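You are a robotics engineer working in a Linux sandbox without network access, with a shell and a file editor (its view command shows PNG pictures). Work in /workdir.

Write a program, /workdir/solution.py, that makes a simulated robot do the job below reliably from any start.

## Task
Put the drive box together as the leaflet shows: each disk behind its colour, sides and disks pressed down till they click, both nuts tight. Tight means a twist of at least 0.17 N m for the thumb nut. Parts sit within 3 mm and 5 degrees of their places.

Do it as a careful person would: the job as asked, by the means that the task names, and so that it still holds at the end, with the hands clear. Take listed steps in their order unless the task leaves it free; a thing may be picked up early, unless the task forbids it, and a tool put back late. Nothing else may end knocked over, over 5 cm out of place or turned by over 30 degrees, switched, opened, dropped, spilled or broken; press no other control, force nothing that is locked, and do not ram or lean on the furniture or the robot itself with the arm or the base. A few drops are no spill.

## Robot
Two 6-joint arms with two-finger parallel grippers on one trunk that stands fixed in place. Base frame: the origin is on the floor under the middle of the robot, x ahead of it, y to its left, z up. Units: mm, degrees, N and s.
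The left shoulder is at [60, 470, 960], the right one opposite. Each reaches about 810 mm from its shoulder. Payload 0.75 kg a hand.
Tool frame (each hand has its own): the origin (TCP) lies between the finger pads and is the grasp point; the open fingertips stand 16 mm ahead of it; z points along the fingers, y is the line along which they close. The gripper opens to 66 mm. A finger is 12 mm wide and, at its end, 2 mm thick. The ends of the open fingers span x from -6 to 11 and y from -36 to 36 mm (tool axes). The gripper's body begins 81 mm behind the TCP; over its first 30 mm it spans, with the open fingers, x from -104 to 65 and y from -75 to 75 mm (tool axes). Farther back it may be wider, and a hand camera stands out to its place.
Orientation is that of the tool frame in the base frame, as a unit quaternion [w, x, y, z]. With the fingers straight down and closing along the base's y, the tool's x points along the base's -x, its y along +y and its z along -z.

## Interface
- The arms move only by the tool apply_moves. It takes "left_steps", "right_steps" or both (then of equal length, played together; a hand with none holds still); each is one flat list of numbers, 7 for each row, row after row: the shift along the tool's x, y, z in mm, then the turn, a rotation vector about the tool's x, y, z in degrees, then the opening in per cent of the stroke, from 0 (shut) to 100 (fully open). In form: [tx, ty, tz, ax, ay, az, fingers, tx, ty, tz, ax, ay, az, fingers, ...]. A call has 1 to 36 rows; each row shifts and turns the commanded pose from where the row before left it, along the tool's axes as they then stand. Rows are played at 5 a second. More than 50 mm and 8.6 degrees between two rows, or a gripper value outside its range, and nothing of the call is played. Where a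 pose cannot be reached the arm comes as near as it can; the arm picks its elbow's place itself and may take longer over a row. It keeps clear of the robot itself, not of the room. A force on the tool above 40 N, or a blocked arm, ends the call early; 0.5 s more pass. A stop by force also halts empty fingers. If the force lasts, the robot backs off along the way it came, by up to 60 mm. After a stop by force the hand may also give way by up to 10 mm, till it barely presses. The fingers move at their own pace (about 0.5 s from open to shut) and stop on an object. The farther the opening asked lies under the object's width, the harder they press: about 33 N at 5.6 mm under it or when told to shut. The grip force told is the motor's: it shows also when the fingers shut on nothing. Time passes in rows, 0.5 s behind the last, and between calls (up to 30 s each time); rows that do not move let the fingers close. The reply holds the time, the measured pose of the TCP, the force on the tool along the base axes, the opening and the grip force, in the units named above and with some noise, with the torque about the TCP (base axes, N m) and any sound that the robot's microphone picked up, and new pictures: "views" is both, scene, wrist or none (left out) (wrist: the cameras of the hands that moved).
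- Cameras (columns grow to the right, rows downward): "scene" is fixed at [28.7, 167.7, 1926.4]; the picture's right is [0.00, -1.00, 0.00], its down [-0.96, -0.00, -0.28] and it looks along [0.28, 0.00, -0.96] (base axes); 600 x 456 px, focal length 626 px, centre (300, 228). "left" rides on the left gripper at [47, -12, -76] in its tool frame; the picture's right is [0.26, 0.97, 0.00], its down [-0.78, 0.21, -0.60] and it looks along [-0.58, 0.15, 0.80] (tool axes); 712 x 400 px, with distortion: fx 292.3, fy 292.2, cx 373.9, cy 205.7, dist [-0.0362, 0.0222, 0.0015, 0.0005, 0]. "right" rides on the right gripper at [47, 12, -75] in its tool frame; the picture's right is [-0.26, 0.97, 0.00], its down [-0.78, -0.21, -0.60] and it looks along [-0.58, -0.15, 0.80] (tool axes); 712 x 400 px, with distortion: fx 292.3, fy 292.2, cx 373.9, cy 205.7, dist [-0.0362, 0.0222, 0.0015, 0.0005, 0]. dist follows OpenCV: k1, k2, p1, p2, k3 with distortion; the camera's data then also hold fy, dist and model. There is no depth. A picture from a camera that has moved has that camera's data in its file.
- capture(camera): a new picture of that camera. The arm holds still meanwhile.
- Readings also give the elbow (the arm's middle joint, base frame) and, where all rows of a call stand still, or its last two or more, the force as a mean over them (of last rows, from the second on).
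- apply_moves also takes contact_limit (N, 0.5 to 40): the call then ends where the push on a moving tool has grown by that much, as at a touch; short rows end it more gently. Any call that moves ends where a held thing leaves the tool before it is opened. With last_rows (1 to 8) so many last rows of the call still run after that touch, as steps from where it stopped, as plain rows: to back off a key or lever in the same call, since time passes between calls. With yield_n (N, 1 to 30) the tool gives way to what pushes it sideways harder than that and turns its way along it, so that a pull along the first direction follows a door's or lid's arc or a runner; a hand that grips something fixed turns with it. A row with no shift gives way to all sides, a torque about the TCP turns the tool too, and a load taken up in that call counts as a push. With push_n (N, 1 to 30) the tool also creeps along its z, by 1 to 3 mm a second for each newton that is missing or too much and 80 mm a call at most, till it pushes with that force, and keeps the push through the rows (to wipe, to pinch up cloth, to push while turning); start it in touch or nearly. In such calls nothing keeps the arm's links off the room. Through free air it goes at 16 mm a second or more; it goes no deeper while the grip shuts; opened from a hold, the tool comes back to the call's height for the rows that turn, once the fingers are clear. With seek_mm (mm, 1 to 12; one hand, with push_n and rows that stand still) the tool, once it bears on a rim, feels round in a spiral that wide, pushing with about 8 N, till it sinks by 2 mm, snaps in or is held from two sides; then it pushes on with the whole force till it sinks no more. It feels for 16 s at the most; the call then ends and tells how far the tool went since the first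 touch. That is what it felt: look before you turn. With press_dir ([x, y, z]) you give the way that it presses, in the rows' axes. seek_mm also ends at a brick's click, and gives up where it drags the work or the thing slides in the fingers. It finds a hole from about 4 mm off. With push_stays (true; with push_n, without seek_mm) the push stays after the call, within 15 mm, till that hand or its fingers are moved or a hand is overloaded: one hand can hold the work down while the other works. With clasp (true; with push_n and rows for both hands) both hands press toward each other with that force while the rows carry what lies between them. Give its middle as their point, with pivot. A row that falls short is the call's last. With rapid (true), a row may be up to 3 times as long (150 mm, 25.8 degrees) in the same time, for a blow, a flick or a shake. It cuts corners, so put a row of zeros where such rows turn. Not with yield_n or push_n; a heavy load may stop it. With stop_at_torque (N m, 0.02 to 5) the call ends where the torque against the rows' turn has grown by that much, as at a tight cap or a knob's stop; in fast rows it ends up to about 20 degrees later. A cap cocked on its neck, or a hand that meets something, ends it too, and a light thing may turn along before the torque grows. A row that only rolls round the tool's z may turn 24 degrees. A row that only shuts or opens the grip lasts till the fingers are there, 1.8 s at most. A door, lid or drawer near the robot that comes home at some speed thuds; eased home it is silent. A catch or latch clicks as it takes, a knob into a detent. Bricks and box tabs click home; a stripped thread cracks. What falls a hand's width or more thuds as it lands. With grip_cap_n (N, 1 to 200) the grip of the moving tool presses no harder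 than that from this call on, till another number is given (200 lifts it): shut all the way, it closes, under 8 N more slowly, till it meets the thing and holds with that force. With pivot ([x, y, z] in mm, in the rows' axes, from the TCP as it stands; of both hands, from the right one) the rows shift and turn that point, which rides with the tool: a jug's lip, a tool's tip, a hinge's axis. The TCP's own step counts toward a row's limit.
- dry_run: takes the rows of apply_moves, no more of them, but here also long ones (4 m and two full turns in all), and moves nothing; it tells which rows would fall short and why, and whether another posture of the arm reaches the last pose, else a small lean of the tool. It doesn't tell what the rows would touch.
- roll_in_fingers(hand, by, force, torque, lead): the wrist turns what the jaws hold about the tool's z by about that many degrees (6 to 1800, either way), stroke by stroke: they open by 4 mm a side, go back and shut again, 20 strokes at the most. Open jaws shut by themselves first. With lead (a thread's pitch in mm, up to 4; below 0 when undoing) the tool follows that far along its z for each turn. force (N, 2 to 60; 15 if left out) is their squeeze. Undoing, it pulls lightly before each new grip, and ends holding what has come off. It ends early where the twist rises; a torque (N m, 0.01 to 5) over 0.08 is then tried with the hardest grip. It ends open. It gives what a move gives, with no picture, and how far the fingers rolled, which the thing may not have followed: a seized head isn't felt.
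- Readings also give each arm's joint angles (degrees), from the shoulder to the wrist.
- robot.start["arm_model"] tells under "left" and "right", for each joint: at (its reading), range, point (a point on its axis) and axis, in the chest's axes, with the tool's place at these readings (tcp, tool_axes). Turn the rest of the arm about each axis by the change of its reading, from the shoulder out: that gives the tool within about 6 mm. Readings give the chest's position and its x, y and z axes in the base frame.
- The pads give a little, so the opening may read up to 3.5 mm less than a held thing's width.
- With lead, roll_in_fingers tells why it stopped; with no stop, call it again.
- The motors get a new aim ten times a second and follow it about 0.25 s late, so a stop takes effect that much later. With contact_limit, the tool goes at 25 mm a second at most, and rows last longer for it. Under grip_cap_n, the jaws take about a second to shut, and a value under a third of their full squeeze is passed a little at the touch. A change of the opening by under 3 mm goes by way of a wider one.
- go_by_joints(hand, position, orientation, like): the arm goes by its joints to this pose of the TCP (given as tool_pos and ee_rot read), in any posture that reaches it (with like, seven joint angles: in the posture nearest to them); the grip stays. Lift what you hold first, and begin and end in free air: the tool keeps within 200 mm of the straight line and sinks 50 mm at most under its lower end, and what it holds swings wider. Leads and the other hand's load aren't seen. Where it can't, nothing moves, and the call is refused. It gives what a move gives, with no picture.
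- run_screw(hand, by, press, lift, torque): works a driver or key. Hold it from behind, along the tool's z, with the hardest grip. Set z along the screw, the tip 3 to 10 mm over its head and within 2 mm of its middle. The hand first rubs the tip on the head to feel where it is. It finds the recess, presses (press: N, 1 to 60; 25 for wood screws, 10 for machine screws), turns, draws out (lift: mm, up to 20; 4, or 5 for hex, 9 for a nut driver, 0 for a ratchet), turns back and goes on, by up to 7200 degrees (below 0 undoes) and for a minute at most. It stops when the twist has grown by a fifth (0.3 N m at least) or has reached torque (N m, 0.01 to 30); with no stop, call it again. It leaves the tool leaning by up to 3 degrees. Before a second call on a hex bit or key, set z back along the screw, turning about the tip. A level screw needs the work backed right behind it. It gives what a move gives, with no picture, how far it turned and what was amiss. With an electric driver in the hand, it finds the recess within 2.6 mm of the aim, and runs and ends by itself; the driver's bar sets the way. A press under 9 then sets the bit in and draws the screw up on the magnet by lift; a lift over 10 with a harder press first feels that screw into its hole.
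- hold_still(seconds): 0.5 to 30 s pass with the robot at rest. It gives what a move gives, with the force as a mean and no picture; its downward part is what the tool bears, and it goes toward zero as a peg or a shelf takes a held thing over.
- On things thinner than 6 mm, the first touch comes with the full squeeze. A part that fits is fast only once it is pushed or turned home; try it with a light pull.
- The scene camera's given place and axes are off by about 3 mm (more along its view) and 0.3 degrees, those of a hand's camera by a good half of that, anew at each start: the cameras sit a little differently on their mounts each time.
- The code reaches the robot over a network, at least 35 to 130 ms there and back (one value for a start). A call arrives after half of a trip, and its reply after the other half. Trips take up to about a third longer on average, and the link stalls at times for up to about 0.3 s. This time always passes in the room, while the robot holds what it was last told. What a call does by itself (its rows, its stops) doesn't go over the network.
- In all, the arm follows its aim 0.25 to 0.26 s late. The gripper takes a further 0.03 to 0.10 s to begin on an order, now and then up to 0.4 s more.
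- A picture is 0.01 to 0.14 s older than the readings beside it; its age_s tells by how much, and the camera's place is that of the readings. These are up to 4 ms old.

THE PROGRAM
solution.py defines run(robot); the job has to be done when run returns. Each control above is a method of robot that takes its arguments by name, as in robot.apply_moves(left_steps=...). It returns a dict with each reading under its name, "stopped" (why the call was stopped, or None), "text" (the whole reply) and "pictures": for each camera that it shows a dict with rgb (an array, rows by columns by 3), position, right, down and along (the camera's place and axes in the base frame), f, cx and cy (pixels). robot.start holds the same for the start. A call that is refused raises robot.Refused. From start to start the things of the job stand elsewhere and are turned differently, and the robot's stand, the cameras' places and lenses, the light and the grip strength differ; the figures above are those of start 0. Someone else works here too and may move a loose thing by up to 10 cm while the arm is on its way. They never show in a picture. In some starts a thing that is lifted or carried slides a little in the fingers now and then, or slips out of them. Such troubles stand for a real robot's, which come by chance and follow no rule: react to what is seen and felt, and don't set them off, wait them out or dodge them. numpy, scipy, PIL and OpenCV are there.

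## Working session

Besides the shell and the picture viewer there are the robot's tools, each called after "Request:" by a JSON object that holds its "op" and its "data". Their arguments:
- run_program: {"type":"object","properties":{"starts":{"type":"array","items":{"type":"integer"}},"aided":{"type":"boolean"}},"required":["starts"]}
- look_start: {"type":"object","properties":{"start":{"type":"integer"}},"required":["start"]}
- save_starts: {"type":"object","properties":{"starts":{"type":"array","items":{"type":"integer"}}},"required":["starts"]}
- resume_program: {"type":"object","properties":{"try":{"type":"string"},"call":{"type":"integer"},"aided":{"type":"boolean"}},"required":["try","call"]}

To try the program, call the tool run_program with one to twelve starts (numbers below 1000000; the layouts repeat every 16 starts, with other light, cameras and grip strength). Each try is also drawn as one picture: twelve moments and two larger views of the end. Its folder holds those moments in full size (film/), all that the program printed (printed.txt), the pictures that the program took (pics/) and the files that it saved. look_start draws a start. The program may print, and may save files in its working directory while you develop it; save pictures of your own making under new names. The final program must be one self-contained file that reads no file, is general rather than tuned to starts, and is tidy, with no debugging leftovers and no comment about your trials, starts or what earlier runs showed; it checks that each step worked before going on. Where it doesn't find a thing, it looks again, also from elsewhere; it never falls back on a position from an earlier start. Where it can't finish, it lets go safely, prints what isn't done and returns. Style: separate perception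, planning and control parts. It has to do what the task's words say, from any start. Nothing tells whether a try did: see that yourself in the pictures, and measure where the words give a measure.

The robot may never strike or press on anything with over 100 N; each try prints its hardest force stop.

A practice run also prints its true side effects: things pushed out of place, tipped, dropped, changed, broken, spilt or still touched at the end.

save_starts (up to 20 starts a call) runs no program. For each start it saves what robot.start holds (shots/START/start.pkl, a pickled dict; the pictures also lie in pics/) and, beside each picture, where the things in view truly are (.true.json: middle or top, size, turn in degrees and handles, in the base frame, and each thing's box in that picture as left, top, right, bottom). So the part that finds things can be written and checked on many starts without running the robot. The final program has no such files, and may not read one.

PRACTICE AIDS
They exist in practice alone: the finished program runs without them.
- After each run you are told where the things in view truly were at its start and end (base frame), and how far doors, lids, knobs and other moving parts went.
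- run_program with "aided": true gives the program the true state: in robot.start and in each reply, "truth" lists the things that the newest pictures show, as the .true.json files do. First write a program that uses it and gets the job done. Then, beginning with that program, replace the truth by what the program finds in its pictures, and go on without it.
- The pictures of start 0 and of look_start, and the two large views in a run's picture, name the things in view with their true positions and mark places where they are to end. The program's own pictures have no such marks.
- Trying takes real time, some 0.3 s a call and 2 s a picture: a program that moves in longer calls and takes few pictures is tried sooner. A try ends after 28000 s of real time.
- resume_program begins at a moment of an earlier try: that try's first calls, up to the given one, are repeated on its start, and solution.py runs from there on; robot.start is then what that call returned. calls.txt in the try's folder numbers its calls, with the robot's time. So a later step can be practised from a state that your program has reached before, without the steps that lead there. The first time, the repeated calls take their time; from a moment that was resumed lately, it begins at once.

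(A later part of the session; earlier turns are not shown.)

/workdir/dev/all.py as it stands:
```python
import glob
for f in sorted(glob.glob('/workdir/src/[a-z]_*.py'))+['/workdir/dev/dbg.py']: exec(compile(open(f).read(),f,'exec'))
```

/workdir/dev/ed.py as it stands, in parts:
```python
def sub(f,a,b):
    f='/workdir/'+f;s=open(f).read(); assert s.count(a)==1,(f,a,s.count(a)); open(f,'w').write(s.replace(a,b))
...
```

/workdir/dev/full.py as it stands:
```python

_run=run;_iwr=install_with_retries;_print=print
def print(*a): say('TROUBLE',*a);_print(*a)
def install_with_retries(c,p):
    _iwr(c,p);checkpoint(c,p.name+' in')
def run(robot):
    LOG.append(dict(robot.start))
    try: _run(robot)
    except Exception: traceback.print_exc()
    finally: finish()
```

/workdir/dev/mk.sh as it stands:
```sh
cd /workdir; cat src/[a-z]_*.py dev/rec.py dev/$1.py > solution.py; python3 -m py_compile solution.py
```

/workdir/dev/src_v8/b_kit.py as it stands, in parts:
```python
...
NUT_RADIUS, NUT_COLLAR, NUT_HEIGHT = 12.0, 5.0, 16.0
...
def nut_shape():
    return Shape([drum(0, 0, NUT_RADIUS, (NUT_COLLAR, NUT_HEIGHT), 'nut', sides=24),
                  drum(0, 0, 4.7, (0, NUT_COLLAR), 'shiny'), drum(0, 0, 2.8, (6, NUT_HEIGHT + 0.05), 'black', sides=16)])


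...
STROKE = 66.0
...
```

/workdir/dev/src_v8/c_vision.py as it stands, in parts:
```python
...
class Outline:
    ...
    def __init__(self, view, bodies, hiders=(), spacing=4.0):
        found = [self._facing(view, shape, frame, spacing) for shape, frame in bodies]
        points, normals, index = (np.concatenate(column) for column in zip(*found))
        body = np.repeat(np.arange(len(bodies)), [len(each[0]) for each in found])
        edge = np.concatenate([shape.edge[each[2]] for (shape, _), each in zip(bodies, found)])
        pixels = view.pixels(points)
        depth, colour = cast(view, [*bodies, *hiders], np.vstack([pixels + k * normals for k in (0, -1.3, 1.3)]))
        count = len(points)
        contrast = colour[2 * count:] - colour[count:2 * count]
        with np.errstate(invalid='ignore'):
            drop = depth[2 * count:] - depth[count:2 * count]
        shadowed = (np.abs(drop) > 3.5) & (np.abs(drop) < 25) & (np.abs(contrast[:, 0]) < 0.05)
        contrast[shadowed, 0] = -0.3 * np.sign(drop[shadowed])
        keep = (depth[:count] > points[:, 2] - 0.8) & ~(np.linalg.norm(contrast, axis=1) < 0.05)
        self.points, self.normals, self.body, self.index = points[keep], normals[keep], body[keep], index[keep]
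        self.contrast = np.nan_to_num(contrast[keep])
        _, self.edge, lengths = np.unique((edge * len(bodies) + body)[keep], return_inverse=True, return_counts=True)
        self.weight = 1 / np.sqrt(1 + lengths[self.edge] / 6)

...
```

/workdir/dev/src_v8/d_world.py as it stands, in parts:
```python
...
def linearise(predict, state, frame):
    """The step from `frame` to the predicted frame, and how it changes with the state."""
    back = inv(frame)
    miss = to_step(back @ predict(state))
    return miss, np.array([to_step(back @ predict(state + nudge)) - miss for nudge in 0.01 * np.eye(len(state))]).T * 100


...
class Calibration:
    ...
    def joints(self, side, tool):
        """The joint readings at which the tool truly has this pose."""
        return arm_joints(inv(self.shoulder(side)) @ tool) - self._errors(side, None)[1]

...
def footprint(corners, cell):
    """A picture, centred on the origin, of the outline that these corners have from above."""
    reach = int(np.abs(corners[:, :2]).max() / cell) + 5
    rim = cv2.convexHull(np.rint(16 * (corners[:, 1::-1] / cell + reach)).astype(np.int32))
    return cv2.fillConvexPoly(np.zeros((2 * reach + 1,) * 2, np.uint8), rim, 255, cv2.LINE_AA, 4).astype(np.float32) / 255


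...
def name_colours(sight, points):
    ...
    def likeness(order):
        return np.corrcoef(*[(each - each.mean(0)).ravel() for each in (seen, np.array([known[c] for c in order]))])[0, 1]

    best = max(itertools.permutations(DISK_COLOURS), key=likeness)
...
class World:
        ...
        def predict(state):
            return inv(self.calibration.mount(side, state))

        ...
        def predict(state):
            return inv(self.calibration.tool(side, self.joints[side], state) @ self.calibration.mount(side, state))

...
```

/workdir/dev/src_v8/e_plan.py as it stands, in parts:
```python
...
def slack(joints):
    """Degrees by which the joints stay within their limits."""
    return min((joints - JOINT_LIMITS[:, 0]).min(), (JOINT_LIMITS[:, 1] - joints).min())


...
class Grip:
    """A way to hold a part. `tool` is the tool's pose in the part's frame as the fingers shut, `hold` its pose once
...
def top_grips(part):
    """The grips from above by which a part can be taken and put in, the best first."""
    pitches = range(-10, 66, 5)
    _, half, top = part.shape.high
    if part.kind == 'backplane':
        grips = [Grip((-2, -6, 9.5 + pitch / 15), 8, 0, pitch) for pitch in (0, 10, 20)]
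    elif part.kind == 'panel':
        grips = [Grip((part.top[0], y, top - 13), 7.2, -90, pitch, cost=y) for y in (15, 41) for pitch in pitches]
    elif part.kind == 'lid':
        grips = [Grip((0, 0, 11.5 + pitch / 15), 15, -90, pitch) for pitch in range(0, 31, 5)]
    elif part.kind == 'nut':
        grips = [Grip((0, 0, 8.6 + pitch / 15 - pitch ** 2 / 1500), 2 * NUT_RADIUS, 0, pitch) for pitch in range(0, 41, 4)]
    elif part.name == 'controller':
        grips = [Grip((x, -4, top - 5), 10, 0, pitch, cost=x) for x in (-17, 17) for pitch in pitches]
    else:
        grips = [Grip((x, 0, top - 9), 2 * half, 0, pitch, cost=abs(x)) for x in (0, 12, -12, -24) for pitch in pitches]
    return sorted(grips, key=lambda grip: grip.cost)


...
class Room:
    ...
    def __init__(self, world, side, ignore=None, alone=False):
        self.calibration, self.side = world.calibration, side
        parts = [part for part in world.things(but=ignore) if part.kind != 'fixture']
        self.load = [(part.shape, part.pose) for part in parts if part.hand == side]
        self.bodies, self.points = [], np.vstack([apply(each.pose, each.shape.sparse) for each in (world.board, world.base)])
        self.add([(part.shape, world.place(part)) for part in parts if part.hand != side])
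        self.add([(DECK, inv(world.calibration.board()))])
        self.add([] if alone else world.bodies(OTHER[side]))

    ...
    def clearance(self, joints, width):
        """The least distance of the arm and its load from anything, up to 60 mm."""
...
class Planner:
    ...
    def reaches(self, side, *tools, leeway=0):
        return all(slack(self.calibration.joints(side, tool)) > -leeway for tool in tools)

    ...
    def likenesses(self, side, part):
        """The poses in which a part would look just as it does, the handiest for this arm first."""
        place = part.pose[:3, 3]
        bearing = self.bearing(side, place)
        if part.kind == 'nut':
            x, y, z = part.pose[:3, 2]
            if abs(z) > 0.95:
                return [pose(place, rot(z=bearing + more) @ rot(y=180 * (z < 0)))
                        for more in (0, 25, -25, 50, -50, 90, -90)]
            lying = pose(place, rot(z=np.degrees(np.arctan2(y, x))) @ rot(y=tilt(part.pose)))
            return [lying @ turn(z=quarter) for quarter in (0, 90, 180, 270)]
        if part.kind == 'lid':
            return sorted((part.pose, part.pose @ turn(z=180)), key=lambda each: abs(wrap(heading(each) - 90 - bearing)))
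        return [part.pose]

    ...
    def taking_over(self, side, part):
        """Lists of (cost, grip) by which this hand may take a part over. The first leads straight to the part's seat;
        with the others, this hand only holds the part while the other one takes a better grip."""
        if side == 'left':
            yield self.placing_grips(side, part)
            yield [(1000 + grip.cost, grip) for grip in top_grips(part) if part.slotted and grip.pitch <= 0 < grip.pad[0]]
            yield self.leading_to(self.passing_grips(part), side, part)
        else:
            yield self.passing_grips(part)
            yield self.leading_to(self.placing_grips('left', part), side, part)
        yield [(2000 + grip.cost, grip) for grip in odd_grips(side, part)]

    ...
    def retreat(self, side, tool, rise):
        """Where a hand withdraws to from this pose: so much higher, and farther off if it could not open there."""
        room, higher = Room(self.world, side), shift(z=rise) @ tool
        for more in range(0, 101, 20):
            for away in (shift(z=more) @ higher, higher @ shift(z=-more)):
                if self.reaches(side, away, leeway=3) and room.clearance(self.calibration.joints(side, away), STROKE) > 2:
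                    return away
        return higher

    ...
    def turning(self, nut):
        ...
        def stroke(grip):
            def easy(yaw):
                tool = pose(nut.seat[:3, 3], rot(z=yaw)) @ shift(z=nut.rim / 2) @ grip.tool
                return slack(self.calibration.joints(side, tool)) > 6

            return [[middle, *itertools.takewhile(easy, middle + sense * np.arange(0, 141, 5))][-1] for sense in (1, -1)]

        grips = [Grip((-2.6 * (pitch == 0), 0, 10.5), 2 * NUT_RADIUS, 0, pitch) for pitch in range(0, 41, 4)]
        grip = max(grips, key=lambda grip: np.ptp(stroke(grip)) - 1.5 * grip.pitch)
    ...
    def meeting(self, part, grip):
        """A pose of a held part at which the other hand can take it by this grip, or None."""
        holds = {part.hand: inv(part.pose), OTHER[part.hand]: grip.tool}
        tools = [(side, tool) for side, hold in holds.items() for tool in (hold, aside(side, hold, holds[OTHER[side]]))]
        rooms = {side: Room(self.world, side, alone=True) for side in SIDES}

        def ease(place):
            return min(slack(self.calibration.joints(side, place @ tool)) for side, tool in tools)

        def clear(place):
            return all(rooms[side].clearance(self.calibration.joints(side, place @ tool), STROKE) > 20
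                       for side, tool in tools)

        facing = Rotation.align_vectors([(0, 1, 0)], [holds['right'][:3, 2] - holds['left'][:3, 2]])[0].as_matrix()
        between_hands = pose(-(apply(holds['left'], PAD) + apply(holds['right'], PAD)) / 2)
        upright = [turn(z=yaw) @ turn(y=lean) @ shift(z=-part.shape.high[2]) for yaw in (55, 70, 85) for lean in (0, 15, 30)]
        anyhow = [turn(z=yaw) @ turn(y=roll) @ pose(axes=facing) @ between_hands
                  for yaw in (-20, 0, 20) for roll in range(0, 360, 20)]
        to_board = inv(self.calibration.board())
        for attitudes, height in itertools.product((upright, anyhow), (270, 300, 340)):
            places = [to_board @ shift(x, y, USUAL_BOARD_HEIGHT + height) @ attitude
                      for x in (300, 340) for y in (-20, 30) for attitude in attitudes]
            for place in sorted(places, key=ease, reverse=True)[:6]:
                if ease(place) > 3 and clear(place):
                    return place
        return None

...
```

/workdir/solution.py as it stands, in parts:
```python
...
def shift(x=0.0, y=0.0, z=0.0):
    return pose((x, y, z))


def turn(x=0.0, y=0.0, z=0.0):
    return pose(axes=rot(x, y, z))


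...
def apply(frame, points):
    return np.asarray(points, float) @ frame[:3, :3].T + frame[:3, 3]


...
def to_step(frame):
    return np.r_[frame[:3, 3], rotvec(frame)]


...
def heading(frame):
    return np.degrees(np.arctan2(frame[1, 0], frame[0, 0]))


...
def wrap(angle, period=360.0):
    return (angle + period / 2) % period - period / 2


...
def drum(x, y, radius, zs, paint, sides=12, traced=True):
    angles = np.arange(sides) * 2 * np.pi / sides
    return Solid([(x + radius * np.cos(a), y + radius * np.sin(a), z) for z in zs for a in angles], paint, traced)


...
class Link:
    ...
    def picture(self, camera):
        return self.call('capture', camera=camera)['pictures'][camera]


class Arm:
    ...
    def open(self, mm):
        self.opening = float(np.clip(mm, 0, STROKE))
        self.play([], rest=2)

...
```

```bash
cd /workdir; cat dev/ed.py; grep -n "\.outline\|\.body\b\|\.index\b\|\.found\|\.edge\b" src/*.py dev/rec.py dev/full.py dev/e14.py dev/mock.py; cat dev/rec.py
```

```text
def sub(f,a,b):
    f='/workdir/'+f;s=open(f).read(); assert s.count(a)==1,(f,a,s.count(a)); open(f,'w').write(s.replace(a,b))
def cut(f,a,z,b):
    """replace from a up to (not including) z; z=None: to the end"""
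    f='/workdir/'+f;s=open(f).read(); assert s.count(a)==1,(f,a,s.count(a)); i=s.index(a); j=s.index(z,i+1) if z else len(s); open(f,'w').write(s[:i]+b+s[j:])
src/a_geometry.py:138:        self.edge = edge = np.repeat(np.arange(len(edges)), counts)
src/c_vision.py:107:        edge = np.concatenate([shape.edge[each[2]] for (shape, _), each in zip(bodies, found)])
src/c_vision.py:117:        self.points, self.normals, self.body, self.index = points[keep], normals[keep], body[keep], index[keep]
src/c_vision.py:119:        _, self.edge, lengths = np.unique((edge * len(bodies) + body)[keep], return_inverse=True, return_counts=True)
src/c_vision.py:120:        self.weight = 1 / np.sqrt(1 + lengths[self.edge] / 6)
src/c_vision.py:227:        self.outline, self.count, self.score = outline, len(outline.points), 0.0
src/c_vision.py:245:        self.found = ((np.abs(miss) < 1.0) & (worth > 0.2)).any(1)
src/c_vision.py:246:        self.score = float(np.average(self.found, weights=outline.weight))
src/d_world.py:379:            for number, (colour, bay) in enumerate(zip(colours, BAYS), self.parts.index(front) + 1):
dev/rec.py:22:    if self.count>=12: FITS.append(dict(call=view.call,cam=view.cam,n=len(group),points=apply(self.frame@inv(self._last),self.outline.points),found=self.found,score=self.score,frame=self.frame))


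import pickle,time,os,traceback
np.set_printoptions(precision=2,suppress=True,linewidth=200)
LOG=[];ARMS={}
_call=Link.call
def _rec(self,name,**a):
    r=_call(self,name,**a);d=dict(r);d['call']=name;d['args']={k:v for k,v in a.items() if 'steps' not in k};LOG.append(d);return r
Link.call=_rec
_play=Arm.play
def _p(self,aims,rest=0,**o):
    r=_play(self,aims,rest,**o);LOG[-1].update(side=self.side,aim=self.aim.copy(),q=self.joints.copy(),sense=self.sense.copy(),tool=self.tool,tag=TAG[0]);return r
Arm.play=_p
TAG=['']
FITS=[];VERB=[True]
def say(*a):
    s=' '.join(str(x) for x in a).replace(', ',' ');open('trace.txt','a').write(f'[{len(LOG)-1+BASE[0]}] '+s+'\n')
BASE=[0]
_fit=Fit.__init__
def _f(self,view,group,frame,cov,hiders=()):
    _fit(self,view,group,frame,cov,hiders)
    if self.count>=12: FITS.append(dict(call=view.call,cam=view.cam,n=len(group),points=apply(self.frame@inv(self._last),self.outline.points),found=self.found,score=self.score,frame=self.frame))
Fit.__init__=_f
_ref=Fit._refine
def _r(self,*a): self._last=self.frame;_ref(self,*a)
Fit._refine=_r
_view=View.__init__
def _v(self,p):
    _view(self,p);self.call,self.cam=next(((i+BASE[0],c) for i in range(len(LOG)-1,-1,-1) for c,x in LOG[i].get('pictures',{}).items() if x is p),(-1,''))
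View.__init__=_v
_see=World.see
def _s(self,side,*a,**k):
    T=self.tool(side);S=_see(self,side,*a,**k);say('see',side,round(S.score,2),to_step(inv(T)@self.tool(side))[:3].round(1).tolist());return S
World.see=_s
_BT=[np.eye(4)]
def BT(sight):
    for t in LOG[sight.view.call-BASE[0]].get('truth',[]):
        if t['name']=='drive box base': _BT[0]=pose((*t['centre'][:2],752),rot(z=wrap(t['yaw']+90,180)))
    return _BT[0]
_meas=World.measure
def _m(self,part,sight,*a,**k):
    T=part.pose;r=_meas(self,part,sight,*a,**k)
    try:
        est=apply(BT(sight)@self.place(part),(part.shape.low*(1,1,0)+part.shape.high)/2)
        tr=sorted([(np.round(t['centre']-est,1).tolist(),t['tilt']) for t in LOG[sight.view.call-BASE[0]].get('truth',[]) if part.name.split()[-1 if 'nut' in part.name else 0] in t['name'] and 'job' not in t['name']],key=lambda t:np.linalg.norm(t[0]))
        say('measure',part.name,sight.camera[0],sight.view.call,round(r,2),FITS[-1]['found'].size,'step',to_step(inv(T)@part.pose).round(1).tolist(),'off',to_step(inv(part.seat)@self.place(part)).round(1).tolist(),*tr[:1])
    except Exception as e: say('dbg',repr(e))
    return r
World.measure=_m
_call2=Link.call
def _c(self,name,**a):
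    q0=dict(self.world.joints)
    try: r=_call2(self,name,**a)
    except self.robot.Refused as e: LOG.append({'call':name,'refused':str(e)});say('NOTE refused',name,e);raise
    if name=='go_by_joints' and abs(self.world.joints[a['hand']]-q0[a['hand']]).max()>1.2: say('NOTE anchor',(self.world.joints[a['hand']]-q0[a['hand']]).round(1).tolist())
    if r.get('heard'): say('SOUND',r['heard'])
    if r['stopped']: say('STOPPED',r['stopped'])
    if 'out of reach' in r['text']: say('REACH')
    for s in SIDES:
        if s+'_steps' in a:
            held=[p for p in self.world.parts if p.hand==s];T=self.world.tool(s)
            say(' mv',s[0],*([to_step(inv(p.seat)@self.world.place(p)).round(1).tolist() for p in held] or ['tip',apply(T,FINGERTIP).round(1).tolist()]),'w',r[s+'_width'],'F',np.round(r[s+'_contact_force']).astype(int).tolist(),'Mz',r[s+'_moment'][2],'tw',round(float(np.dot(r[s+'_moment'],T[:3,2])/T[2,2]),2),'g',r[s+'_grip_force'])
    return r
Link.call=_c
def checkpoint(c,name):
    r=c.link.robot;rep=c.link.reply;c.link.robot=c.link.reply=None
    st=dict(call=len(LOG)-1+BASE[0],cal=c.world.calibration.__dict__,clicks=c.link.clicks,parts={p.name:{k:v for k,v in p.__dict__.items() if k!='shape'} for p in c.world.parts},arms={s:{k:v for k,v in a.__dict__.items() if k not in('link','world')} for s,a in c.arms.items()})
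    c.link.robot=r;c.link.reply=rep;pickle.dump(st,open(f'cp_{st["call"]}.pkl','wb'));say('CHECKPOINT',name,max(l.get('time_s',0) for l in LOG),c.world.calibration.state[:4])
def restore(c,path):
    st=pickle.load(open(path,'rb'));BASE[0]=st['call'];c.world.calibration.__dict__.update(st['cal'])
    c.link.clicks=st.get('clicks',6);c.world.parts[2].shape=panel_shape(1,'white',DISK_COLOURS)
    for p,(n,d) in zip(c.world.parts,st['parts'].items()):
        p.__dict__.update({k:v for k,v in d.items() if k in('pose','doubt','hand','landmark','name','rack') or k=='seat' and p.kind=='nut'})
        if p.kind=='disk': p.shape=disk_shape(n.split()[0])
    for s,d in st['arms'].items(): c.arms[s].__dict__.update(d)
def finish():
    for l in LOG:
        for p in l.get('pictures',{}).values(): p['png']=cv2.imencode('.png',np.asarray(p.pop('rgb'),np.uint8))[1]
    pickle.dump([{}]*BASE[0]+LOG,open('log.pkl','wb'));pickle.dump(FITS,open('fits.pkl','wb'))
```

```bash
cd /workdir; python3 - <<'E'
exec(open('/workdir/dev/ed.py').read())
sub('src/b_kit.py',"""                  drum(0, 0, 4.7, (0, NUT_COLLAR), 'shiny'), drum(0, 0, 2.8, (6, NUT_HEIGHT + 0.05), 'black', sides=16)])""",
"""                  drum(0, 0, 4.7, (0, NUT_COLLAR), 'shiny'),
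                  drum(0, 0, 2.8, (6, NUT_HEIGHT + 0.05), 'black', sides=16)])""")
sub('src/c_vision.py',"""        points, normals, index = (np.concatenate(column) for column in zip(*found))
""","""        points, normals, _ = (np.concatenate(column) for column in zip(*found))
""")
sub('src/c_vision.py',"""        self.points, self.normals, self.body, self.index = points[keep], normals[keep], body[keep], index[keep]
        self.contrast = np.nan_to_num(contrast[keep])
        _, self.edge, lengths = np.unique((edge * len(bodies) + body)[keep], return_inverse=True, return_counts=True)
        self.weight = 1 / np.sqrt(1 + lengths[self.edge] / 6)
""","""        self.points, self.normals, self.contrast = points[keep], normals[keep], np.nan_to_num(contrast[keep])
        _, line, lengths = np.unique((edge * len(bodies) + body)[keep], return_inverse=True, return_counts=True)
        self.weight = 1 / np.sqrt(1 + lengths[line] / 6)
""")
sub('src/c_vision.py',"""        self.outline, self.count, self.score = outline, len(outline.points), 0.0
""","""        self.count, self.score = len(outline.points), 0.0
        self.outline = outline #DBG
""")
sub('src/c_vision.py',"""        self.found = ((np.abs(miss) < 1.0) & (worth > 0.2)).any(1)
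        self.score = float(np.average(self.found, weights=outline.weight))
""","""        found = ((np.abs(miss) < 1.0) & (worth > 0.2)).any(1)
        self.found = found #DBG
        self.score = float(np.average(found, weights=outline.weight))
""")
sub('src/d_world.py',"""    return miss, np.array([to_step(back @ predict(state + nudge)) - miss for nudge in 0.01 * np.eye(len(state))]).T * 100
""","""    nudged = np.array([to_step(back @ predict(state + nudge)) for nudge in 0.01 * np.eye(len(state))])
    return miss, (nudged - miss).T / 0.01
""")
sub('src/d_world.py',"""    return cv2.fillConvexPoly(np.zeros((2 * reach + 1,) * 2, np.uint8), rim, 255, cv2.LINE_AA, 4).astype(np.float32) / 255
""","""    picture = cv2.fillConvexPoly(np.zeros((2 * reach + 1,) * 2, np.uint8), rim, 255, cv2.LINE_AA, 4)
    return picture.astype(np.float32) / 255
""")
sub('src/d_world.py',"""        return np.corrcoef(*[(each - each.mean(0)).ravel() for each in (seen, np.array([known[c] for c in order]))])[0, 1]
""","""        expected = np.array([known[colour] for colour in order])
        return np.corrcoef(*[(each - each.mean(0)).ravel() for each in (seen, expected)])[0, 1]
""")
sub('src/e_plan.py',"""        grips = [Grip((0, 0, 8.6 + pitch / 15 - pitch ** 2 / 1500), 2 * NUT_RADIUS, 0, pitch) for pitch in range(0, 41, 4)]
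""","""        grips = [Grip((0, 0, 8.6 + pitch / 15 - pitch ** 2 / 1500), 2 * NUT_RADIUS, 0, pitch)
                 for pitch in range(0, 41, 4)]
""")
sub('src/e_plan.py',"""        self.bodies, self.points = [], np.vstack([apply(each.pose, each.shape.sparse) for each in (world.board, world.base)])
""","""        self.bodies = []
        self.points = np.vstack([apply(each.pose, each.shape.sparse) for each in (world.board, world.base)])
""")
sub('src/e_plan.py',"""            return sorted((part.pose, part.pose @ turn(z=180)), key=lambda each: abs(wrap(heading(each) - 90 - bearing)))
""","""            ways_round = part.pose, part.pose @ turn(z=180)
            return sorted(ways_round, key=lambda each: abs(wrap(heading(each) - 90 - bearing)))
""")
sub('src/e_plan.py',"""            yield [(1000 + grip.cost, grip) for grip in top_grips(part) if part.slotted and grip.pitch <= 0 < grip.pad[0]]
""","""            yield [(1000 + grip.cost, grip) for grip in top_grips(part)
                   if part.slotted and grip.pitch <= 0 < grip.pad[0]]
""")
sub('src/e_plan.py',"""                if self.reaches(side, away, leeway=3) and room.clearance(self.calibration.joints(side, away), STROKE) > 2:
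""","""                joints = self.calibration.joints(side, away)
                if slack(joints) > -3 and room.clearance(joints, STROKE) > 2:
""")
sub('src/e_plan.py',"""            return [[middle, *itertools.takewhile(easy, middle + sense * np.arange(0, 141, 5))][-1] for sense in (1, -1)]
""","""            return [[middle, *itertools.takewhile(easy, middle + sense * np.arange(0, 141, 5))][-1]
                    for sense in (1, -1)]
""")
sub('src/e_plan.py',"""        upright = [turn(z=yaw) @ turn(y=lean) @ shift(z=-part.shape.high[2]) for yaw in (55, 70, 85) for lean in (0, 15, 30)]
""","""        upright = [turn(z=yaw) @ turn(y=lean) @ shift(z=-part.shape.high[2])
                   for yaw in (55, 70, 85) for lean in (0, 15, 30)]
""")
E
cat > dev/final.sh <<'E'
cd /workdir; cat src/[a-z]_*.py | grep -v '#DBG' > solution.py; python3 -m py_compile solution.py; awk 'length>120' solution.py; wc solution.py
E
sh dev/mk.sh full; timeout 300 python3 t2.py 0 9; sh dev/final.sh
```

```text
== 9 [470. 175.]
The left nut has borne a twist read as 0.30 N m.
left nut left 0 280.0
The right nut has borne a twist read as 0.30 N m.
right nut left 0 280.0
383 622.0 53
  2483  14893 126285 solution.py
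```

Request:
{"op": "run_program", "data": {"starts": [700,701,702,703,704,705,706,707,708,709,710,711], "aided": false}}

```text
start 700: the program ran to its end; ended at 1264 s after 672 calls; force stops 0; side effects: none; picture: runs/044_start700/film.png
truly, at the start (base frame, mm): backplane board middle [300.0, 225.0, 764.0], turned -90.0 degrees; fan cassette middle [380.0, -61.0, 802.0], turned -90.0 degrees; dust filter middle [380.0, -1.0, 802.0], turned -90.0 degrees; controller card middle [380.0, 53.0, 802.0], turned -90.0 degrees; drive box lid middle [440.0, 558.0, 762.0], turned 16.0 degrees; front side panel middle [415.0, 427.0, 807.0], turned 0.0 degrees; rear side panel middle [415.0, 378.0, 807.0], turned 0.0 degrees; red disk drive middle [500.0, -19.0, 805.0], turned -90.0 degrees; yellow disk drive middle [500.0, 65.0, 805.0], turned -90.0 degrees; green disk drive middle [500.0, -61.0, 805.0], turned -90.0 degrees; blue disk drive middle [500.0, 23.0, 805.0], turned -90.0 degrees; thumb nut middle [290.0, 50.0, 760.0], turned -90.0 degrees; thumb nut middle [290.0, -20.0, 760.0], turned -90.0 degrees; drive box base middle [420.0, 225.0, 821.0], turned -90.0 degrees; blue job board middle [405.0, 225.0, 762.0], turned -90.0 degrees; drive box leaflet middle [706.0, 223.0, 873.0], turned -89.0 degrees
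truly, at the end (base frame, mm): drive box lid middle [420.0, 225.0, 887.0], turned -90.0 degrees; front side panel middle [385.0, 225.0, 821.0], turned -90.0 degrees; thumb nut middle [420.0, 325.0, 887.0], turned -82.0 degrees; thumb nut middle [420.0, 125.0, 887.0], turned -121.0 degrees; drive box base middle [420.0, 225.0, 821.0], turned -90.0 degrees; blue job board middle [405.0, 225.0, 762.0], turned -90.0 degrees
The left nut has borne a twist read as 0.30 N m.
The right nut has borne a twist read as 0.31 N m.
The drive box is put together.

start 701: the program ran to its end; ended at 1586 s after 844 calls; force stops 0; side effects: none; picture: runs/044_start701/film.png
truly, at the start (base frame, mm): backplane board middle [350.0, 225.0, 764.0], turned -90.0 degrees; fan cassette middle [430.0, -61.0, 802.0], turned -90.0 degrees; dust filter middle [430.0, -1.0, 802.0], turned -90.0 degrees; controller card middle [430.0, 53.0, 802.0], turned -90.0 degrees; drive box lid middle [455.0, 590.0, 760.0], turned 56.0 degrees; front side panel middle [465.0, 427.0, 807.0], turned 0.0 degrees; rear side panel middle [465.0, 378.0, 807.0], turned 0.0 degrees; red disk drive middle [550.0, -19.0, 805.0], turned -90.0 degrees; yellow disk drive middle [550.0, 65.0, 805.0], turned -90.0 degrees; green disk drive middle [550.0, -61.0, 805.0], turned -90.0 degrees; blue disk drive middle [550.0, 23.0, 805.0], turned -90.0 degrees; thumb nut middle [325.0, 66.0, 760.0], turned 6.0 degrees; thumb nut middle [340.0, -20.0, 760.0], turned -90.0 degrees; drive box base middle [470.0, 225.0, 821.0], turned -90.0 degrees; blue job board middle [455.0, 225.0, 762.0], turned -90.0 degrees; blue staff t-shirt middle [677.0, -265.0, 784.0], its own corners (two of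 the hem, then the upper outer ends) [[583.0, -273.0, 743.0], [687.0, -247.0, 742.0], [596.0, -394.0, 752.0], [608.0, -206.0, 741.0]], the middle of its top edge [787.0, -297.0, 745.0], 12% lying open
truly, at the end (base frame, mm): drive box lid middle [471.0, 225.0, 887.0], turned -90.0 degrees; front side panel middle [435.0, 225.0, 821.0], turned -90.0 degrees; thumb nut middle [470.0, 325.0, 887.0], turned 1.0 degrees; thumb nut middle [470.0, 125.0, 887.0], turned -98.0 degrees; drive box base middle [470.0, 225.0, 821.0], turned -90.0 degrees; blue job board middle [455.0, 225.0, 762.0], turned -90.0 degrees
yellow disk, try 1: something keeps the fingers from the yellow disk
yellow disk, try 2: the left arm was stopped: stopped in row 1 (left hand): the held thing left the tool; the commanded pose is now the measured one
blue disk, try 1: the left arm was stopped: stopped in row 10 (left hand): the held thing left the tool; the commanded pose is now the measured one
left nut, try 1: the left arm was stopped: out of reach
The left nut has borne a twist read as 0.33 N m.
The right nut has borne a twist read as 0.28 N m.
The drive box is put together.

start 702: the program ran to its end; ended at 1547 s after 822 calls; force stops 0; side effects: none; picture: runs/044_start702/film.png
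truly, at the start (base frame, mm): backplane board middle [350.0, 125.0, 764.0], turned -90.0 degrees; fan cassette middle [430.0, -161.0, 802.0], turned -90.0 degrees; dust filter middle [430.0, -101.0, 802.0], turned -90.0 degrees; controller card middle [430.0, -47.0, 802.0], turned -90.0 degrees; drive box lid middle [529.0, 469.0, 762.0], turned 156.0 degrees; front side panel middle [465.0, 327.0, 807.0], turned 0.0 degrees; rear side panel middle [465.0, 278.0, 807.0], turned 0.0 degrees; red disk drive middle [550.0, -119.0, 805.0], turned -90.0 degrees; yellow disk drive middle [550.0, -35.0, 805.0], turned -90.0 degrees; green disk drive middle [550.0, -161.0, 805.0], turned -90.0 degrees; blue disk drive middle [550.0, -77.0, 805.0], turned -90.0 degrees; thumb nut middle [340.0, -50.0, 760.0], turned -90.0 degrees; thumb nut middle [340.0, -120.0, 760.0], turned -90.0 degrees; drive box base middle [470.0, 125.0, 821.0], turned -90.0 degrees; blue job board middle [455.0, 125.0, 762.0], turned -90.0 degrees
truly, at the end (base frame, mm): fan cassette middle [465.0, 47.0, 824.0], turned -91.0 degrees; drive box lid middle [467.0, 123.0, 887.0], turned 88.0 degrees; front side panel middle [432.0, 124.0, 821.0], turned -91.0 degrees; rear side panel middle [502.0, 122.0, 821.0], turned -91.0 degrees; thumb nut middle [469.0, 223.0, 887.0], turned -136.0 degrees; thumb nut middle [465.0, 23.0, 887.0], turned -132.0 degrees
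green disk, try 1: the right arm was stopped: stopped in row 10 (right hand): the held thing left the tool; the commanded pose is now the measured one
The left nut has borne a twist read as 0.33 N m.
The right nut has borne a twist read as 0.28 N m.
The drive box is put together.

start 703: the program ran to its end; ended at 1469 s after 789 calls; force stops 0; side effects: none; picture: runs/044_start703/film.png
truly, at the start (base frame, mm): backplane board middle [350.0, 125.0, 764.0], turned -90.0 degrees; fan cassette middle [430.0, -161.0, 802.0], turned -90.0 degrees; dust filter middle [430.0, -101.0, 802.0], turned -90.0 degrees; controller card middle [430.0, -47.0, 802.0], turned -90.0 degrees; drive box lid middle [496.0, 500.0, 760.0], turned 73.0 degrees; front side panel middle [465.0, 327.0, 807.0], turned 0.0 degrees; rear side panel middle [465.0, 278.0, 807.0], turned 0.0 degrees; red disk drive middle [550.0, -119.0, 805.0], turned -90.0 degrees; yellow disk drive middle [550.0, -35.0, 805.0], turned -90.0 degrees; green disk drive middle [550.0, -161.0, 805.0], turned -90.0 degrees; blue disk drive middle [550.0, -77.0, 805.0], turned -90.0 degrees; thumb nut middle [340.0, -50.0, 760.0], turned -90.0 degrees; thumb nut middle [322.0, -101.0, 760.0], turned 148.0 degrees; drive box base middle [470.0, 125.0, 821.0], turned -90.0 degrees; blue job board middle [455.0, 125.0, 762.0], turned -90.0 degrees
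truly, at the end (base frame, mm): drive box lid middle [467.0, 123.0, 887.0], turned -91.0 degrees; front side panel middle [431.0, 124.0, 821.0], turned -91.0 degrees; thumb nut middle [465.0, 24.0, 887.0], turned -125.0 degrees; thumb nut middle [468.0, 224.0, 887.0], turned 135.0 degrees
The left nut has borne a twist read as 0.28 N m.
The right nut has borne a twist read as 0.30 N m.
The drive box is put together.

start 704: the program ran to its end; ended at 1404 s after 746 calls; force stops 0; side effects: none; picture: runs/044_start704/film.png
truly, at the start (base frame, mm): backplane board middle [300.0, 225.0, 764.0], turned -90.0 degrees; fan cassette middle [380.0, -61.0, 802.0], turned -90.0 degrees; dust filter middle [380.0, -1.0, 802.0], turned -90.0 degrees; controller card middle [380.0, 53.0, 802.0], turned -90.0 degrees; drive box lid middle [415.0, 505.0, 762.0], turned 0.0 degrees; front side panel middle [415.0, 427.0, 807.0], turned 0.0 degrees; rear side panel middle [415.0, 378.0, 807.0], turned 0.0 degrees; red disk drive middle [500.0, -19.0, 805.0], turned -90.0 degrees; yellow disk drive middle [500.0, 65.0, 805.0], turned -90.0 degrees; green disk drive middle [500.0, -61.0, 805.0], turned -90.0 degrees; blue disk drive middle [500.0, 23.0, 805.0], turned -90.0 degrees; thumb nut middle [310.0, 68.0, 760.0], turned -86.0 degrees; thumb nut middle [290.0, -20.0, 760.0], turned -90.0 degrees; drive box base middle [420.0, 225.0, 821.0], turned -90.0 degrees; blue job board middle [405.0, 225.0, 762.0], turned -90.0 degrees; drive box leaflet middle [706.0, 116.0, 873.0], turned -85.0 degrees
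truly, at the end (base frame, mm): fan cassette middle [421.0, 149.0, 824.0], turned -90.0 degrees; drive box lid middle [421.0, 224.0, 887.0], turned -90.0 degrees; front side panel middle [385.0, 225.0, 821.0], turned -90.0 degrees; rear side panel middle [455.0, 225.0, 821.0], turned -90.0 degrees; thumb nut middle [420.0, 325.0, 887.0], turned -68.0 degrees; thumb nut middle [420.0, 125.0, 887.0], turned -121.0 degrees; drive box base middle [420.0, 225.0, 821.0], turned -90.0 degrees; blue job board middle [405.0, 225.0, 762.0], turned -90.0 degrees
lid, try 1: the left arm was stopped: stopped in row 5 (left hand): the held thing left the tool; the commanded pose is now the measured one
The left nut has borne a twist read as 0.32 N m.
The right nut has borne a twist read as 0.30 N m.
The drive box is put together.

start 705: the program ran to its end; ended at 1419 s after 735 calls; force stops 0; side effects: none; picture: runs/044_start705/film.png
truly, at the start (base frame, mm): backplane board middle [300.0, 125.0, 764.0], turned -90.0 degrees; fan cassette middle [380.0, -161.0, 802.0], turned -90.0 degrees; dust filter middle [380.0, -101.0, 802.0], turned -90.0 degrees; controller card middle [380.0, -47.0, 802.0], turned -90.0 degrees; drive box lid middle [498.0, 421.0, 762.0], turned 14.0 degrees; front side panel middle [415.0, 327.0, 807.0], turned 0.0 degrees; rear side panel middle [415.0, 278.0, 807.0], turned 0.0 degrees; red disk drive middle [500.0, -119.0, 805.0], turned -90.0 degrees; yellow disk drive middle [500.0, -35.0, 805.0], turned -90.0 degrees; green disk drive middle [500.0, -161.0, 805.0], turned -90.0 degrees; blue disk drive middle [500.0, -77.0, 805.0], turned -90.0 degrees; thumb nut middle [290.0, -50.0, 760.0], turned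 -90.0 degrees; thumb nut middle [290.0, -120.0, 760.0], turned -90.0 degrees; drive box base middle [420.0, 125.0, 821.0], turned -90.0 degrees; blue job board middle [405.0, 125.0, 762.0], turned -90.0 degrees; blue staff t-shirt middle [627.0, -365.0, 784.0], its own corners (two of the hem, then the upper outer ends) [[533.0, -373.0, 743.0], [637.0, -347.0, 742.0], [546.0, -494.0, 752.0], [558.0, -306.0, 741.0]], the middle of its top edge [737.0, -397.0, 745.0], 12% lying open
truly, at the end (base frame, mm): fan cassette middle [420.0, 49.0, 824.0], turned -90.0 degrees; drive box lid middle [420.0, 124.0, 887.0], turned -90.0 degrees; front side panel middle [384.0, 125.0, 821.0], turned -90.0 degrees; rear side panel middle [455.0, 125.0, 821.0], turned -90.0 degrees; thumb nut middle [419.0, 25.0, 887.0], turned -113.0 degrees; thumb nut middle [419.0, 225.0, 887.0], turned -117.0 degrees; blue staff t-shirt middle [627.0, -365.0, 784.0], its own corners (two of the hem, then the upper outer ends) [[533.0, -373.0, 743.0], [637.0, -347.0, 742.0], [546.0, -494.0, 752.0], [558.0, -306.0, 741.0]], the middle of its top edge [737.0, -397.0, 745.0], 12% lying open
The left nut has borne a twist read as 0.28 N m.
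The right nut has borne a twist read as 0.29 N m.
The drive box is put together.

start 706: the program ran to its end; ended at 1484 s after 754 calls; force stops 0; side effects: none; picture: runs/044_start706/film.png
truly, at the start (base frame, mm): backplane board middle [350.0, 125.0, 764.0], turned -90.0 degrees; fan cassette middle [430.0, -161.0, 802.0], turned -90.0 degrees; dust filter middle [430.0, -101.0, 802.0], turned -90.0 degrees; controller card middle [430.0, -47.0, 802.0], turned -90.0 degrees; drive box lid middle [524.0, 484.0, 761.0], turned -105.0 degrees; front side panel middle [465.0, 327.0, 807.0], turned 0.0 degrees; rear side panel middle [465.0, 278.0, 807.0], turned 0.0 degrees; red disk drive middle [550.0, -119.0, 805.0], turned -90.0 degrees; yellow disk drive middle [550.0, -35.0, 805.0], turned -90.0 degrees; green disk drive middle [550.0, -161.0, 805.0], turned -90.0 degrees; blue disk drive middle [550.0, -77.0, 805.0], turned -90.0 degrees; thumb nut middle [332.0, -61.0, 760.0], turned -56.0 degrees; thumb nut middle [333.0, -133.0, 760.0], turned 150.0 degrees; drive box base middle [470.0, 125.0, 821.0], turned -90.0 degrees; blue job board middle [455.0, 125.0, 762.0], turned -90.0 degrees
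truly, at the end (base frame, mm): fan cassette middle [467.0, 48.0, 824.0], turned -90.0 degrees; drive box lid middle [467.0, 124.0, 887.0], turned 89.0 degrees; front side panel middle [432.0, 124.0, 821.0], turned -90.0 degrees; rear side panel middle [502.0, 124.0, 821.0], turned -90.0 degrees; thumb nut middle [468.0, 224.0, 887.0], turned -42.0 degrees; thumb nut middle [467.0, 24.0, 887.0], turned 126.0 degrees
The left nut has borne a twist read as 0.28 N m.
The right nut has borne a twist read as 0.28 N m.
The drive box is put together.

start 707: the program ran to its end; ended at 1518 s after 813 calls; force stops 0; side effects: none; picture: runs/044_start707/film.png
truly, at the start (base frame, mm): backplane board middle [350.0, 125.0, 764.0], turned -90.0 degrees; fan cassette middle [430.0, -161.0, 802.0], turned -90.0 degrees; dust filter middle [430.0, -101.0, 802.0], turned -90.0 degrees; controller card middle [430.0, -47.0, 802.0], turned -90.0 degrees; drive box lid middle [444.0, 458.0, 762.0], turned 30.0 degrees; front side panel middle [465.0, 327.0, 807.0], turned 0.0 degrees; rear side panel middle [465.0, 278.0, 807.0], turned 0.0 degrees; red disk drive middle [550.0, -119.0, 805.0], turned -90.0 degrees; yellow disk drive middle [550.0, -35.0, 805.0], turned -90.0 degrees; green disk drive middle [550.0, -161.0, 805.0], turned -90.0 degrees; blue disk drive middle [550.0, -77.0, 805.0], turned -90.0 degrees; thumb nut middle [340.0, -50.0, 760.0], turned -90.0 degrees; thumb nut middle [340.0, -120.0, 760.0], turned -90.0 degrees; drive box base middle [470.0, 125.0, 821.0], turned -90.0 degrees; blue job board middle [455.0, 125.0, 762.0], turned -90.0 degrees
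truly, at the end (base frame, mm): dust filter middle [466.0, 201.0, 824.0], turned -89.0 degrees; drive box lid middle [468.0, 124.0, 887.0], turned -90.0 degrees; front side panel middle [432.0, 123.0, 821.0], turned -89.0 degrees; thumb nut middle [466.0, 224.0, 887.0], turned -89.0 degrees; thumb nut middle [468.0, 24.0, 887.0], turned -133.0 degrees
The left nut has borne a twist read as 0.28 N m.
The right nut has borne a twist read as 0.30 N m.
The drive box is put together.

start 708: the program ran to its end; ended at 1481 s after 828 calls; force stops 0; side effects: none; picture: runs/044_start708/film.png
truly, at the start (base frame, mm): backplane board middle [350.0, 125.0, 764.0], turned -90.0 degrees; fan cassette middle [430.0, -161.0, 802.0], turned -90.0 degrees; dust filter middle [430.0, -101.0, 802.0], turned -90.0 degrees; controller card middle [430.0, -47.0, 802.0], turned -90.0 degrees; drive box lid middle [455.0, 495.0, 760.0], turned -77.0 degrees; front side panel middle [465.0, 327.0, 807.0], turned 0.0 degrees; rear side panel middle [465.0, 278.0, 807.0], turned 0.0 degrees; red disk drive middle [550.0, -119.0, 805.0], turned -90.0 degrees; yellow disk drive middle [550.0, -35.0, 805.0], turned -90.0 degrees; green disk drive middle [550.0, -161.0, 805.0], turned -90.0 degrees; blue disk drive middle [550.0, -77.0, 805.0], turned -90.0 degrees; thumb nut middle [340.0, -50.0, 760.0], turned -90.0 degrees; thumb nut middle [340.0, -120.0, 760.0], turned -90.0 degrees; drive box base middle [470.0, 125.0, 821.0], turned -90.0 degrees; blue job board middle [455.0, 125.0, 762.0], turned -90.0 degrees
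truly, at the end (base frame, mm): fan cassette middle [463.0, 47.0, 824.0], turned -92.0 degrees; drive box lid middle [466.0, 123.0, 887.0], turned -92.0 degrees; front side panel middle [430.0, 123.0, 821.0], turned -92.0 degrees; rear side panel middle [500.0, 121.0, 821.0], turned -92.0 degrees; thumb nut middle [468.0, 222.0, 887.0], turned -89.0 degrees; thumb nut middle [462.0, 22.0, 887.0], turned -121.0 degrees
controller, try 1: something keeps the fingers from the controller
The left nut has borne a twist read as 0.28 N m.
The right nut has borne a twist read as 0.28 N m.
The drive box is put together.

start 709: the program ran to its end; ended at 1540 s after 865 calls; force stops 0; side effects: none; picture: runs/044_start709/film.png
truly, at the start (base frame, mm): backplane board middle [400.0, 125.0, 764.0], turned -90.0 degrees; fan cassette middle [480.0, -161.0, 802.0], turned -90.0 degrees; dust filter middle [480.0, -101.0, 802.0], turned -90.0 degrees; controller card middle [480.0, -47.0, 802.0], turned -90.0 degrees; drive box lid middle [536.0, 484.0, 761.0], turned 57.0 degrees; front side panel middle [515.0, 327.0, 807.0], turned 0.0 degrees; rear side panel middle [515.0, 278.0, 807.0], turned 0.0 degrees; red disk drive middle [600.0, -119.0, 805.0], turned -90.0 degrees; yellow disk drive middle [600.0, -35.0, 805.0], turned -90.0 degrees; green disk drive middle [600.0, -161.0, 805.0], turned -90.0 degrees; blue disk drive middle [600.0, -77.0, 805.0], turned -90.0 degrees; thumb nut middle [390.0, -50.0, 760.0], turned -90.0 degrees; thumb nut middle [406.0, -117.0, 760.0], turned -175.0 degrees; drive box base middle [520.0, 125.0, 821.0], turned -90.0 degrees; blue job board middle [505.0, 125.0, 762.0], turned -90.0 degrees
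truly, at the end (base frame, mm): fan cassette middle [514.0, 46.0, 824.0], turned -91.0 degrees; drive box lid middle [516.0, 123.0, 887.0], turned -91.0 degrees; front side panel middle [480.0, 123.0, 821.0], turned -91.0 degrees; rear side panel middle [551.0, 122.0, 821.0], turned -91.0 degrees; thumb nut middle [514.0, 22.0, 887.0], turned -120.0 degrees; thumb nut middle [518.0, 222.0, 887.0], turned 139.0 degrees
The left nut has borne a twist read as 0.31 N m.
The right nut has borne a twist read as 0.29 N m.
The drive box is put together.

start 710: the program ran to its end; ended at 1374 s after 717 calls; force stops 0; side effects: none; picture: runs/044_start710/film.png
truly, at the start (base frame, mm): backplane board middle [300.0, 125.0, 764.0], turned -90.0 degrees; fan cassette middle [380.0, -161.0, 802.0], turned -90.0 degrees; dust filter middle [380.0, -101.0, 802.0], turned -90.0 degrees; controller card middle [380.0, -47.0, 802.0], turned -90.0 degrees; drive box lid middle [419.0, 505.0, 759.0], turned -56.0 degrees; front side panel middle [415.0, 327.0, 807.0], turned 0.0 degrees; rear side panel middle [415.0, 278.0, 807.0], turned 0.0 degrees; red disk drive middle [500.0, -119.0, 805.0], turned -90.0 degrees; yellow disk drive middle [500.0, -35.0, 805.0], turned -90.0 degrees; green disk drive middle [500.0, -161.0, 805.0], turned -90.0 degrees; blue disk drive middle [500.0, -77.0, 805.0], turned -90.0 degrees; thumb nut middle [310.0, -65.0, 760.0], turned -179.0 degrees; thumb nut middle [312.0, -109.0, 760.0], turned -88.0 degrees; drive box base middle [420.0, 125.0, 821.0], turned -90.0 degrees; blue job board middle [405.0, 125.0, 762.0], turned -90.0 degrees; drive box leaflet middle [711.0, 28.0, 873.0], turned -84.0 degrees
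truly, at the end (base frame, mm): fan cassette middle [418.0, 48.0, 824.0], turned -91.0 degrees; drive box lid middle [419.0, 125.0, 887.0], turned -91.0 degrees; front side panel middle [383.0, 125.0, 821.0], turned -91.0 degrees; rear side panel middle [453.0, 124.0, 821.0], turned -91.0 degrees; thumb nut middle [419.0, 225.0, 887.0], turned 156.0 degrees; thumb nut middle [417.0, 25.0, 887.0], turned -150.0 degrees; blue staff t-shirt middle [627.0, -365.0, 784.0], its own corners (two of the hem, then the upper outer ends) [[533.0, -373.0, 743.0], [637.0, -347.0, 742.0], [546.0, -494.0, 752.0], [558.0, -306.0, 741.0]], the middle of its top edge [737.0, -397.0, 745.0], 12% lying open
The left nut has borne a twist read as 0.28 N m.
The right nut has borne a twist read as 0.29 N m.
The drive box is put together.

start 711: the program ran to its end; ended at 1526 s after 844 calls; force stops 1, the hardest at 40 N; side effects: none; picture: runs/044_start711/film.png
truly, at the start (base frame, mm): backplane board middle [350.0, 125.0, 764.0], turned -90.0 degrees; fan cassette middle [430.0, -161.0, 802.0], turned -90.0 degrees; dust filter middle [430.0, -101.0, 802.0], turned -90.0 degrees; controller card middle [430.0, -47.0, 802.0], turned -90.0 degrees; drive box lid middle [440.0, 428.0, 762.0], turned 5.0 degrees; front side panel middle [465.0, 327.0, 807.0], turned 0.0 degrees; rear side panel middle [465.0, 278.0, 807.0], turned 0.0 degrees; red disk drive middle [550.0, -119.0, 805.0], turned -90.0 degrees; yellow disk drive middle [550.0, -35.0, 805.0], turned -90.0 degrees; green disk drive middle [550.0, -161.0, 805.0], turned -90.0 degrees; blue disk drive middle [550.0, -77.0, 805.0], turned -90.0 degrees; thumb nut middle [352.0, -43.0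, 760.0], turned 175.0 degrees; thumb nut middle [340.0, -120.0, 760.0], turned -90.0 degrees; drive box base middle [470.0, 125.0, 821.0], turned -90.0 degrees; blue job board middle [455.0, 125.0, 762.0], turned -90.0 degrees
truly, at the end (base frame, mm): drive box lid middle [465.0, 124.0, 887.0], turned -92.0 degrees; front side panel middle [430.0, 125.0, 821.0], turned -91.0 degrees; thumb nut middle [467.0, 224.0, 887.0], turned 58.0 degrees; thumb nut middle [463.0, 24.0, 887.0], turned -114.0 degrees
The left nut has borne a twist read as 0.29 N m.
right nut, try 1: the left arm was stopped: stopped in row 7 (left hand): the force on the tool passed its limit at 40 N (the readings are from after the stop); the commanded pose is now the measured one
The right nut has borne a twist read as 0.28 N m.
The drive box is put together.
```

View /workdir/runs/044_start711/film.png

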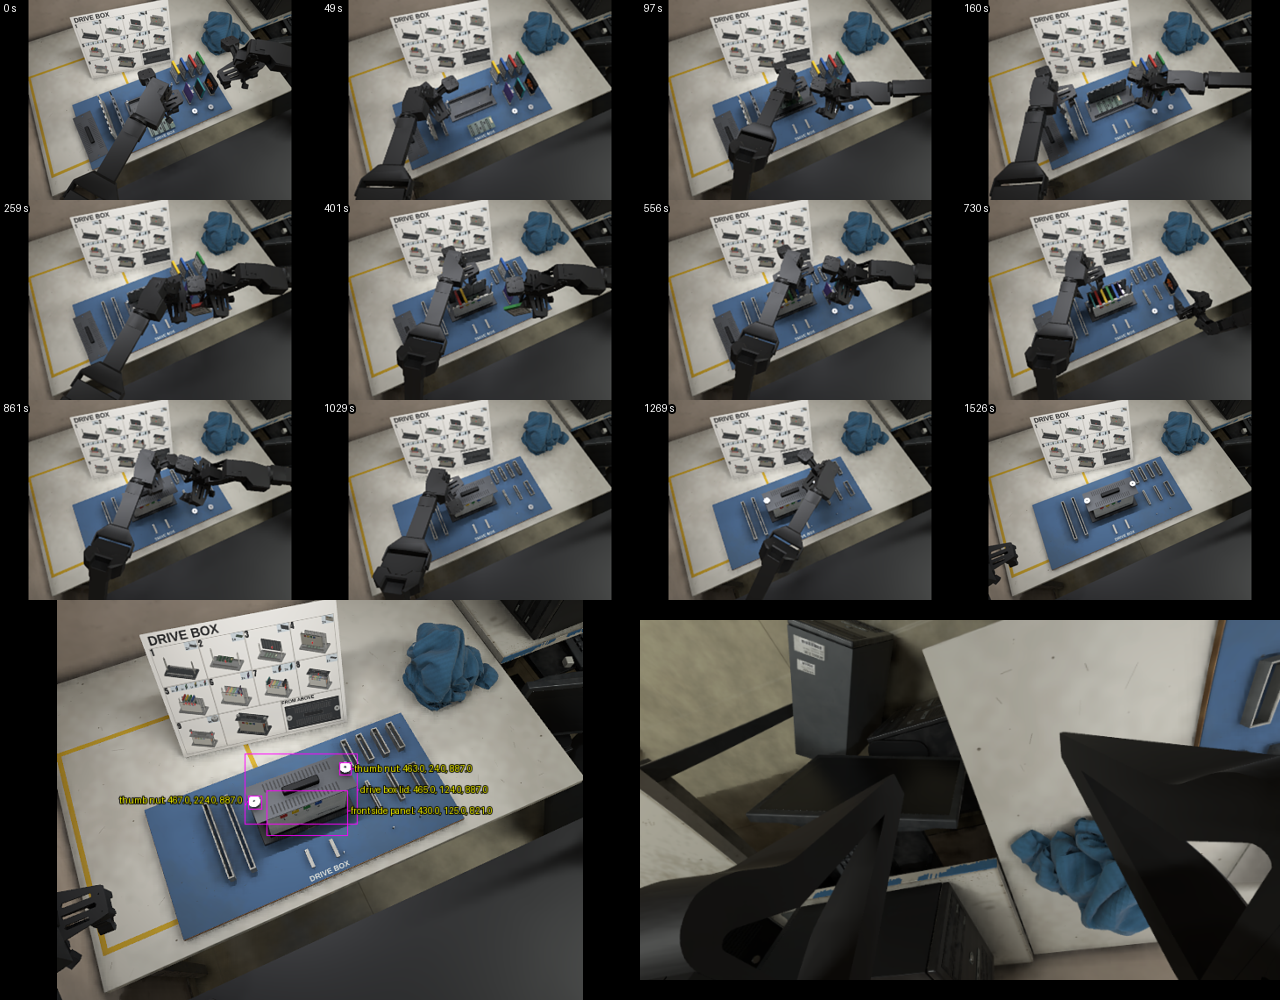

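```bash
cd /workdir; cp solution.py dev/final_v9.py; ls runs/044_start711 runs/044_start711/film; ls runs/044_start711/pics | wc -l; grep -n -i "stop" runs/044_start711/calls.txt | cut -c1-220 | tail -30; sed -n 1,5p runs/044_start711/calls.txt | cut -c1-300
```

```text
runs/044_start711:
calls.txt
film
film.png
pics
printed.txt
solution.py

runs/044_start711/film:
00_0s.png
01_49s.png
02_97s.png
03_160s.png
04_259s.png
05_401s.png
06_556s.png
07_730s.png
08_861s.png
09_1029s.png
10_1269s.png
11_1526s.png
330
1 0.2 s capture
2 1.6 s go_by_joints
3 2.4 s go_by_joints
4 6.4 s apply_moves
5 10.0 s apply_moves
```

```bash
cd /workdir; sh dev/mk.sh full; cat dev/tr.sh dev/lc.py | head -60
```

```text
# tr.sh run from to
awk -F'[][]' -v a=$2 -v b=$3 '$2>=a && $2<=b' /workdir/runs/$1/trace.txt | sed 's/ Mz [-0-9.]*//; s/  mv//; s/ tw .*//; s/measure //; s/-0\.0/0/g; s/\.0\([] ]\)/\1/g' | cut -c1-140
exec(open('/workdir/dev/all.py').read())
import re
def case(run,i):
    L=load(run);w,_=world_at(f'{folder(run)}/cp_{i}.pkl')
    m=re.search(r'\[%d\] CHECKPOINT LOCATE (.*?) (\[\[.*\]\])'%i,open(folder(run)+'/trace.txt').read())
    p=[p for p in w.parts if p.name==m[1]][0];G=[[sight_at(w,L,k) for k in g] for g in eval(m[2].replace(' ',','))]
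    B=next(np.array((*t['centre'][:2],752)) for t in L[0]['truth'] if t['name']=='drive box base');key=m[1].split()[-1 if 'nut' in m[1] else 0]
    tr=[dict(t,centre=np.array(t['centre'])-B) for l in L[i-25:i+1] for t in l.get('truth',[]) if key in t['name'] and 'job' not in t['name'] and 'shirt' not in t['name'] and t['centre'][2]<880]
    return w,p,G,tr
def crop(s,c,r=62,n=300,sets=()):
    P=apply(s.frame,c);u,v=s.view.pixels(P[None])[0];h=r*292/P[2];sc=n/2/h
    im=overlay(s.view,sets,sc,flip=False);return cv2.getRectSubPix(im,(n,n),(float(u*sc),float(v*sc)))[::-1,::-1]
```

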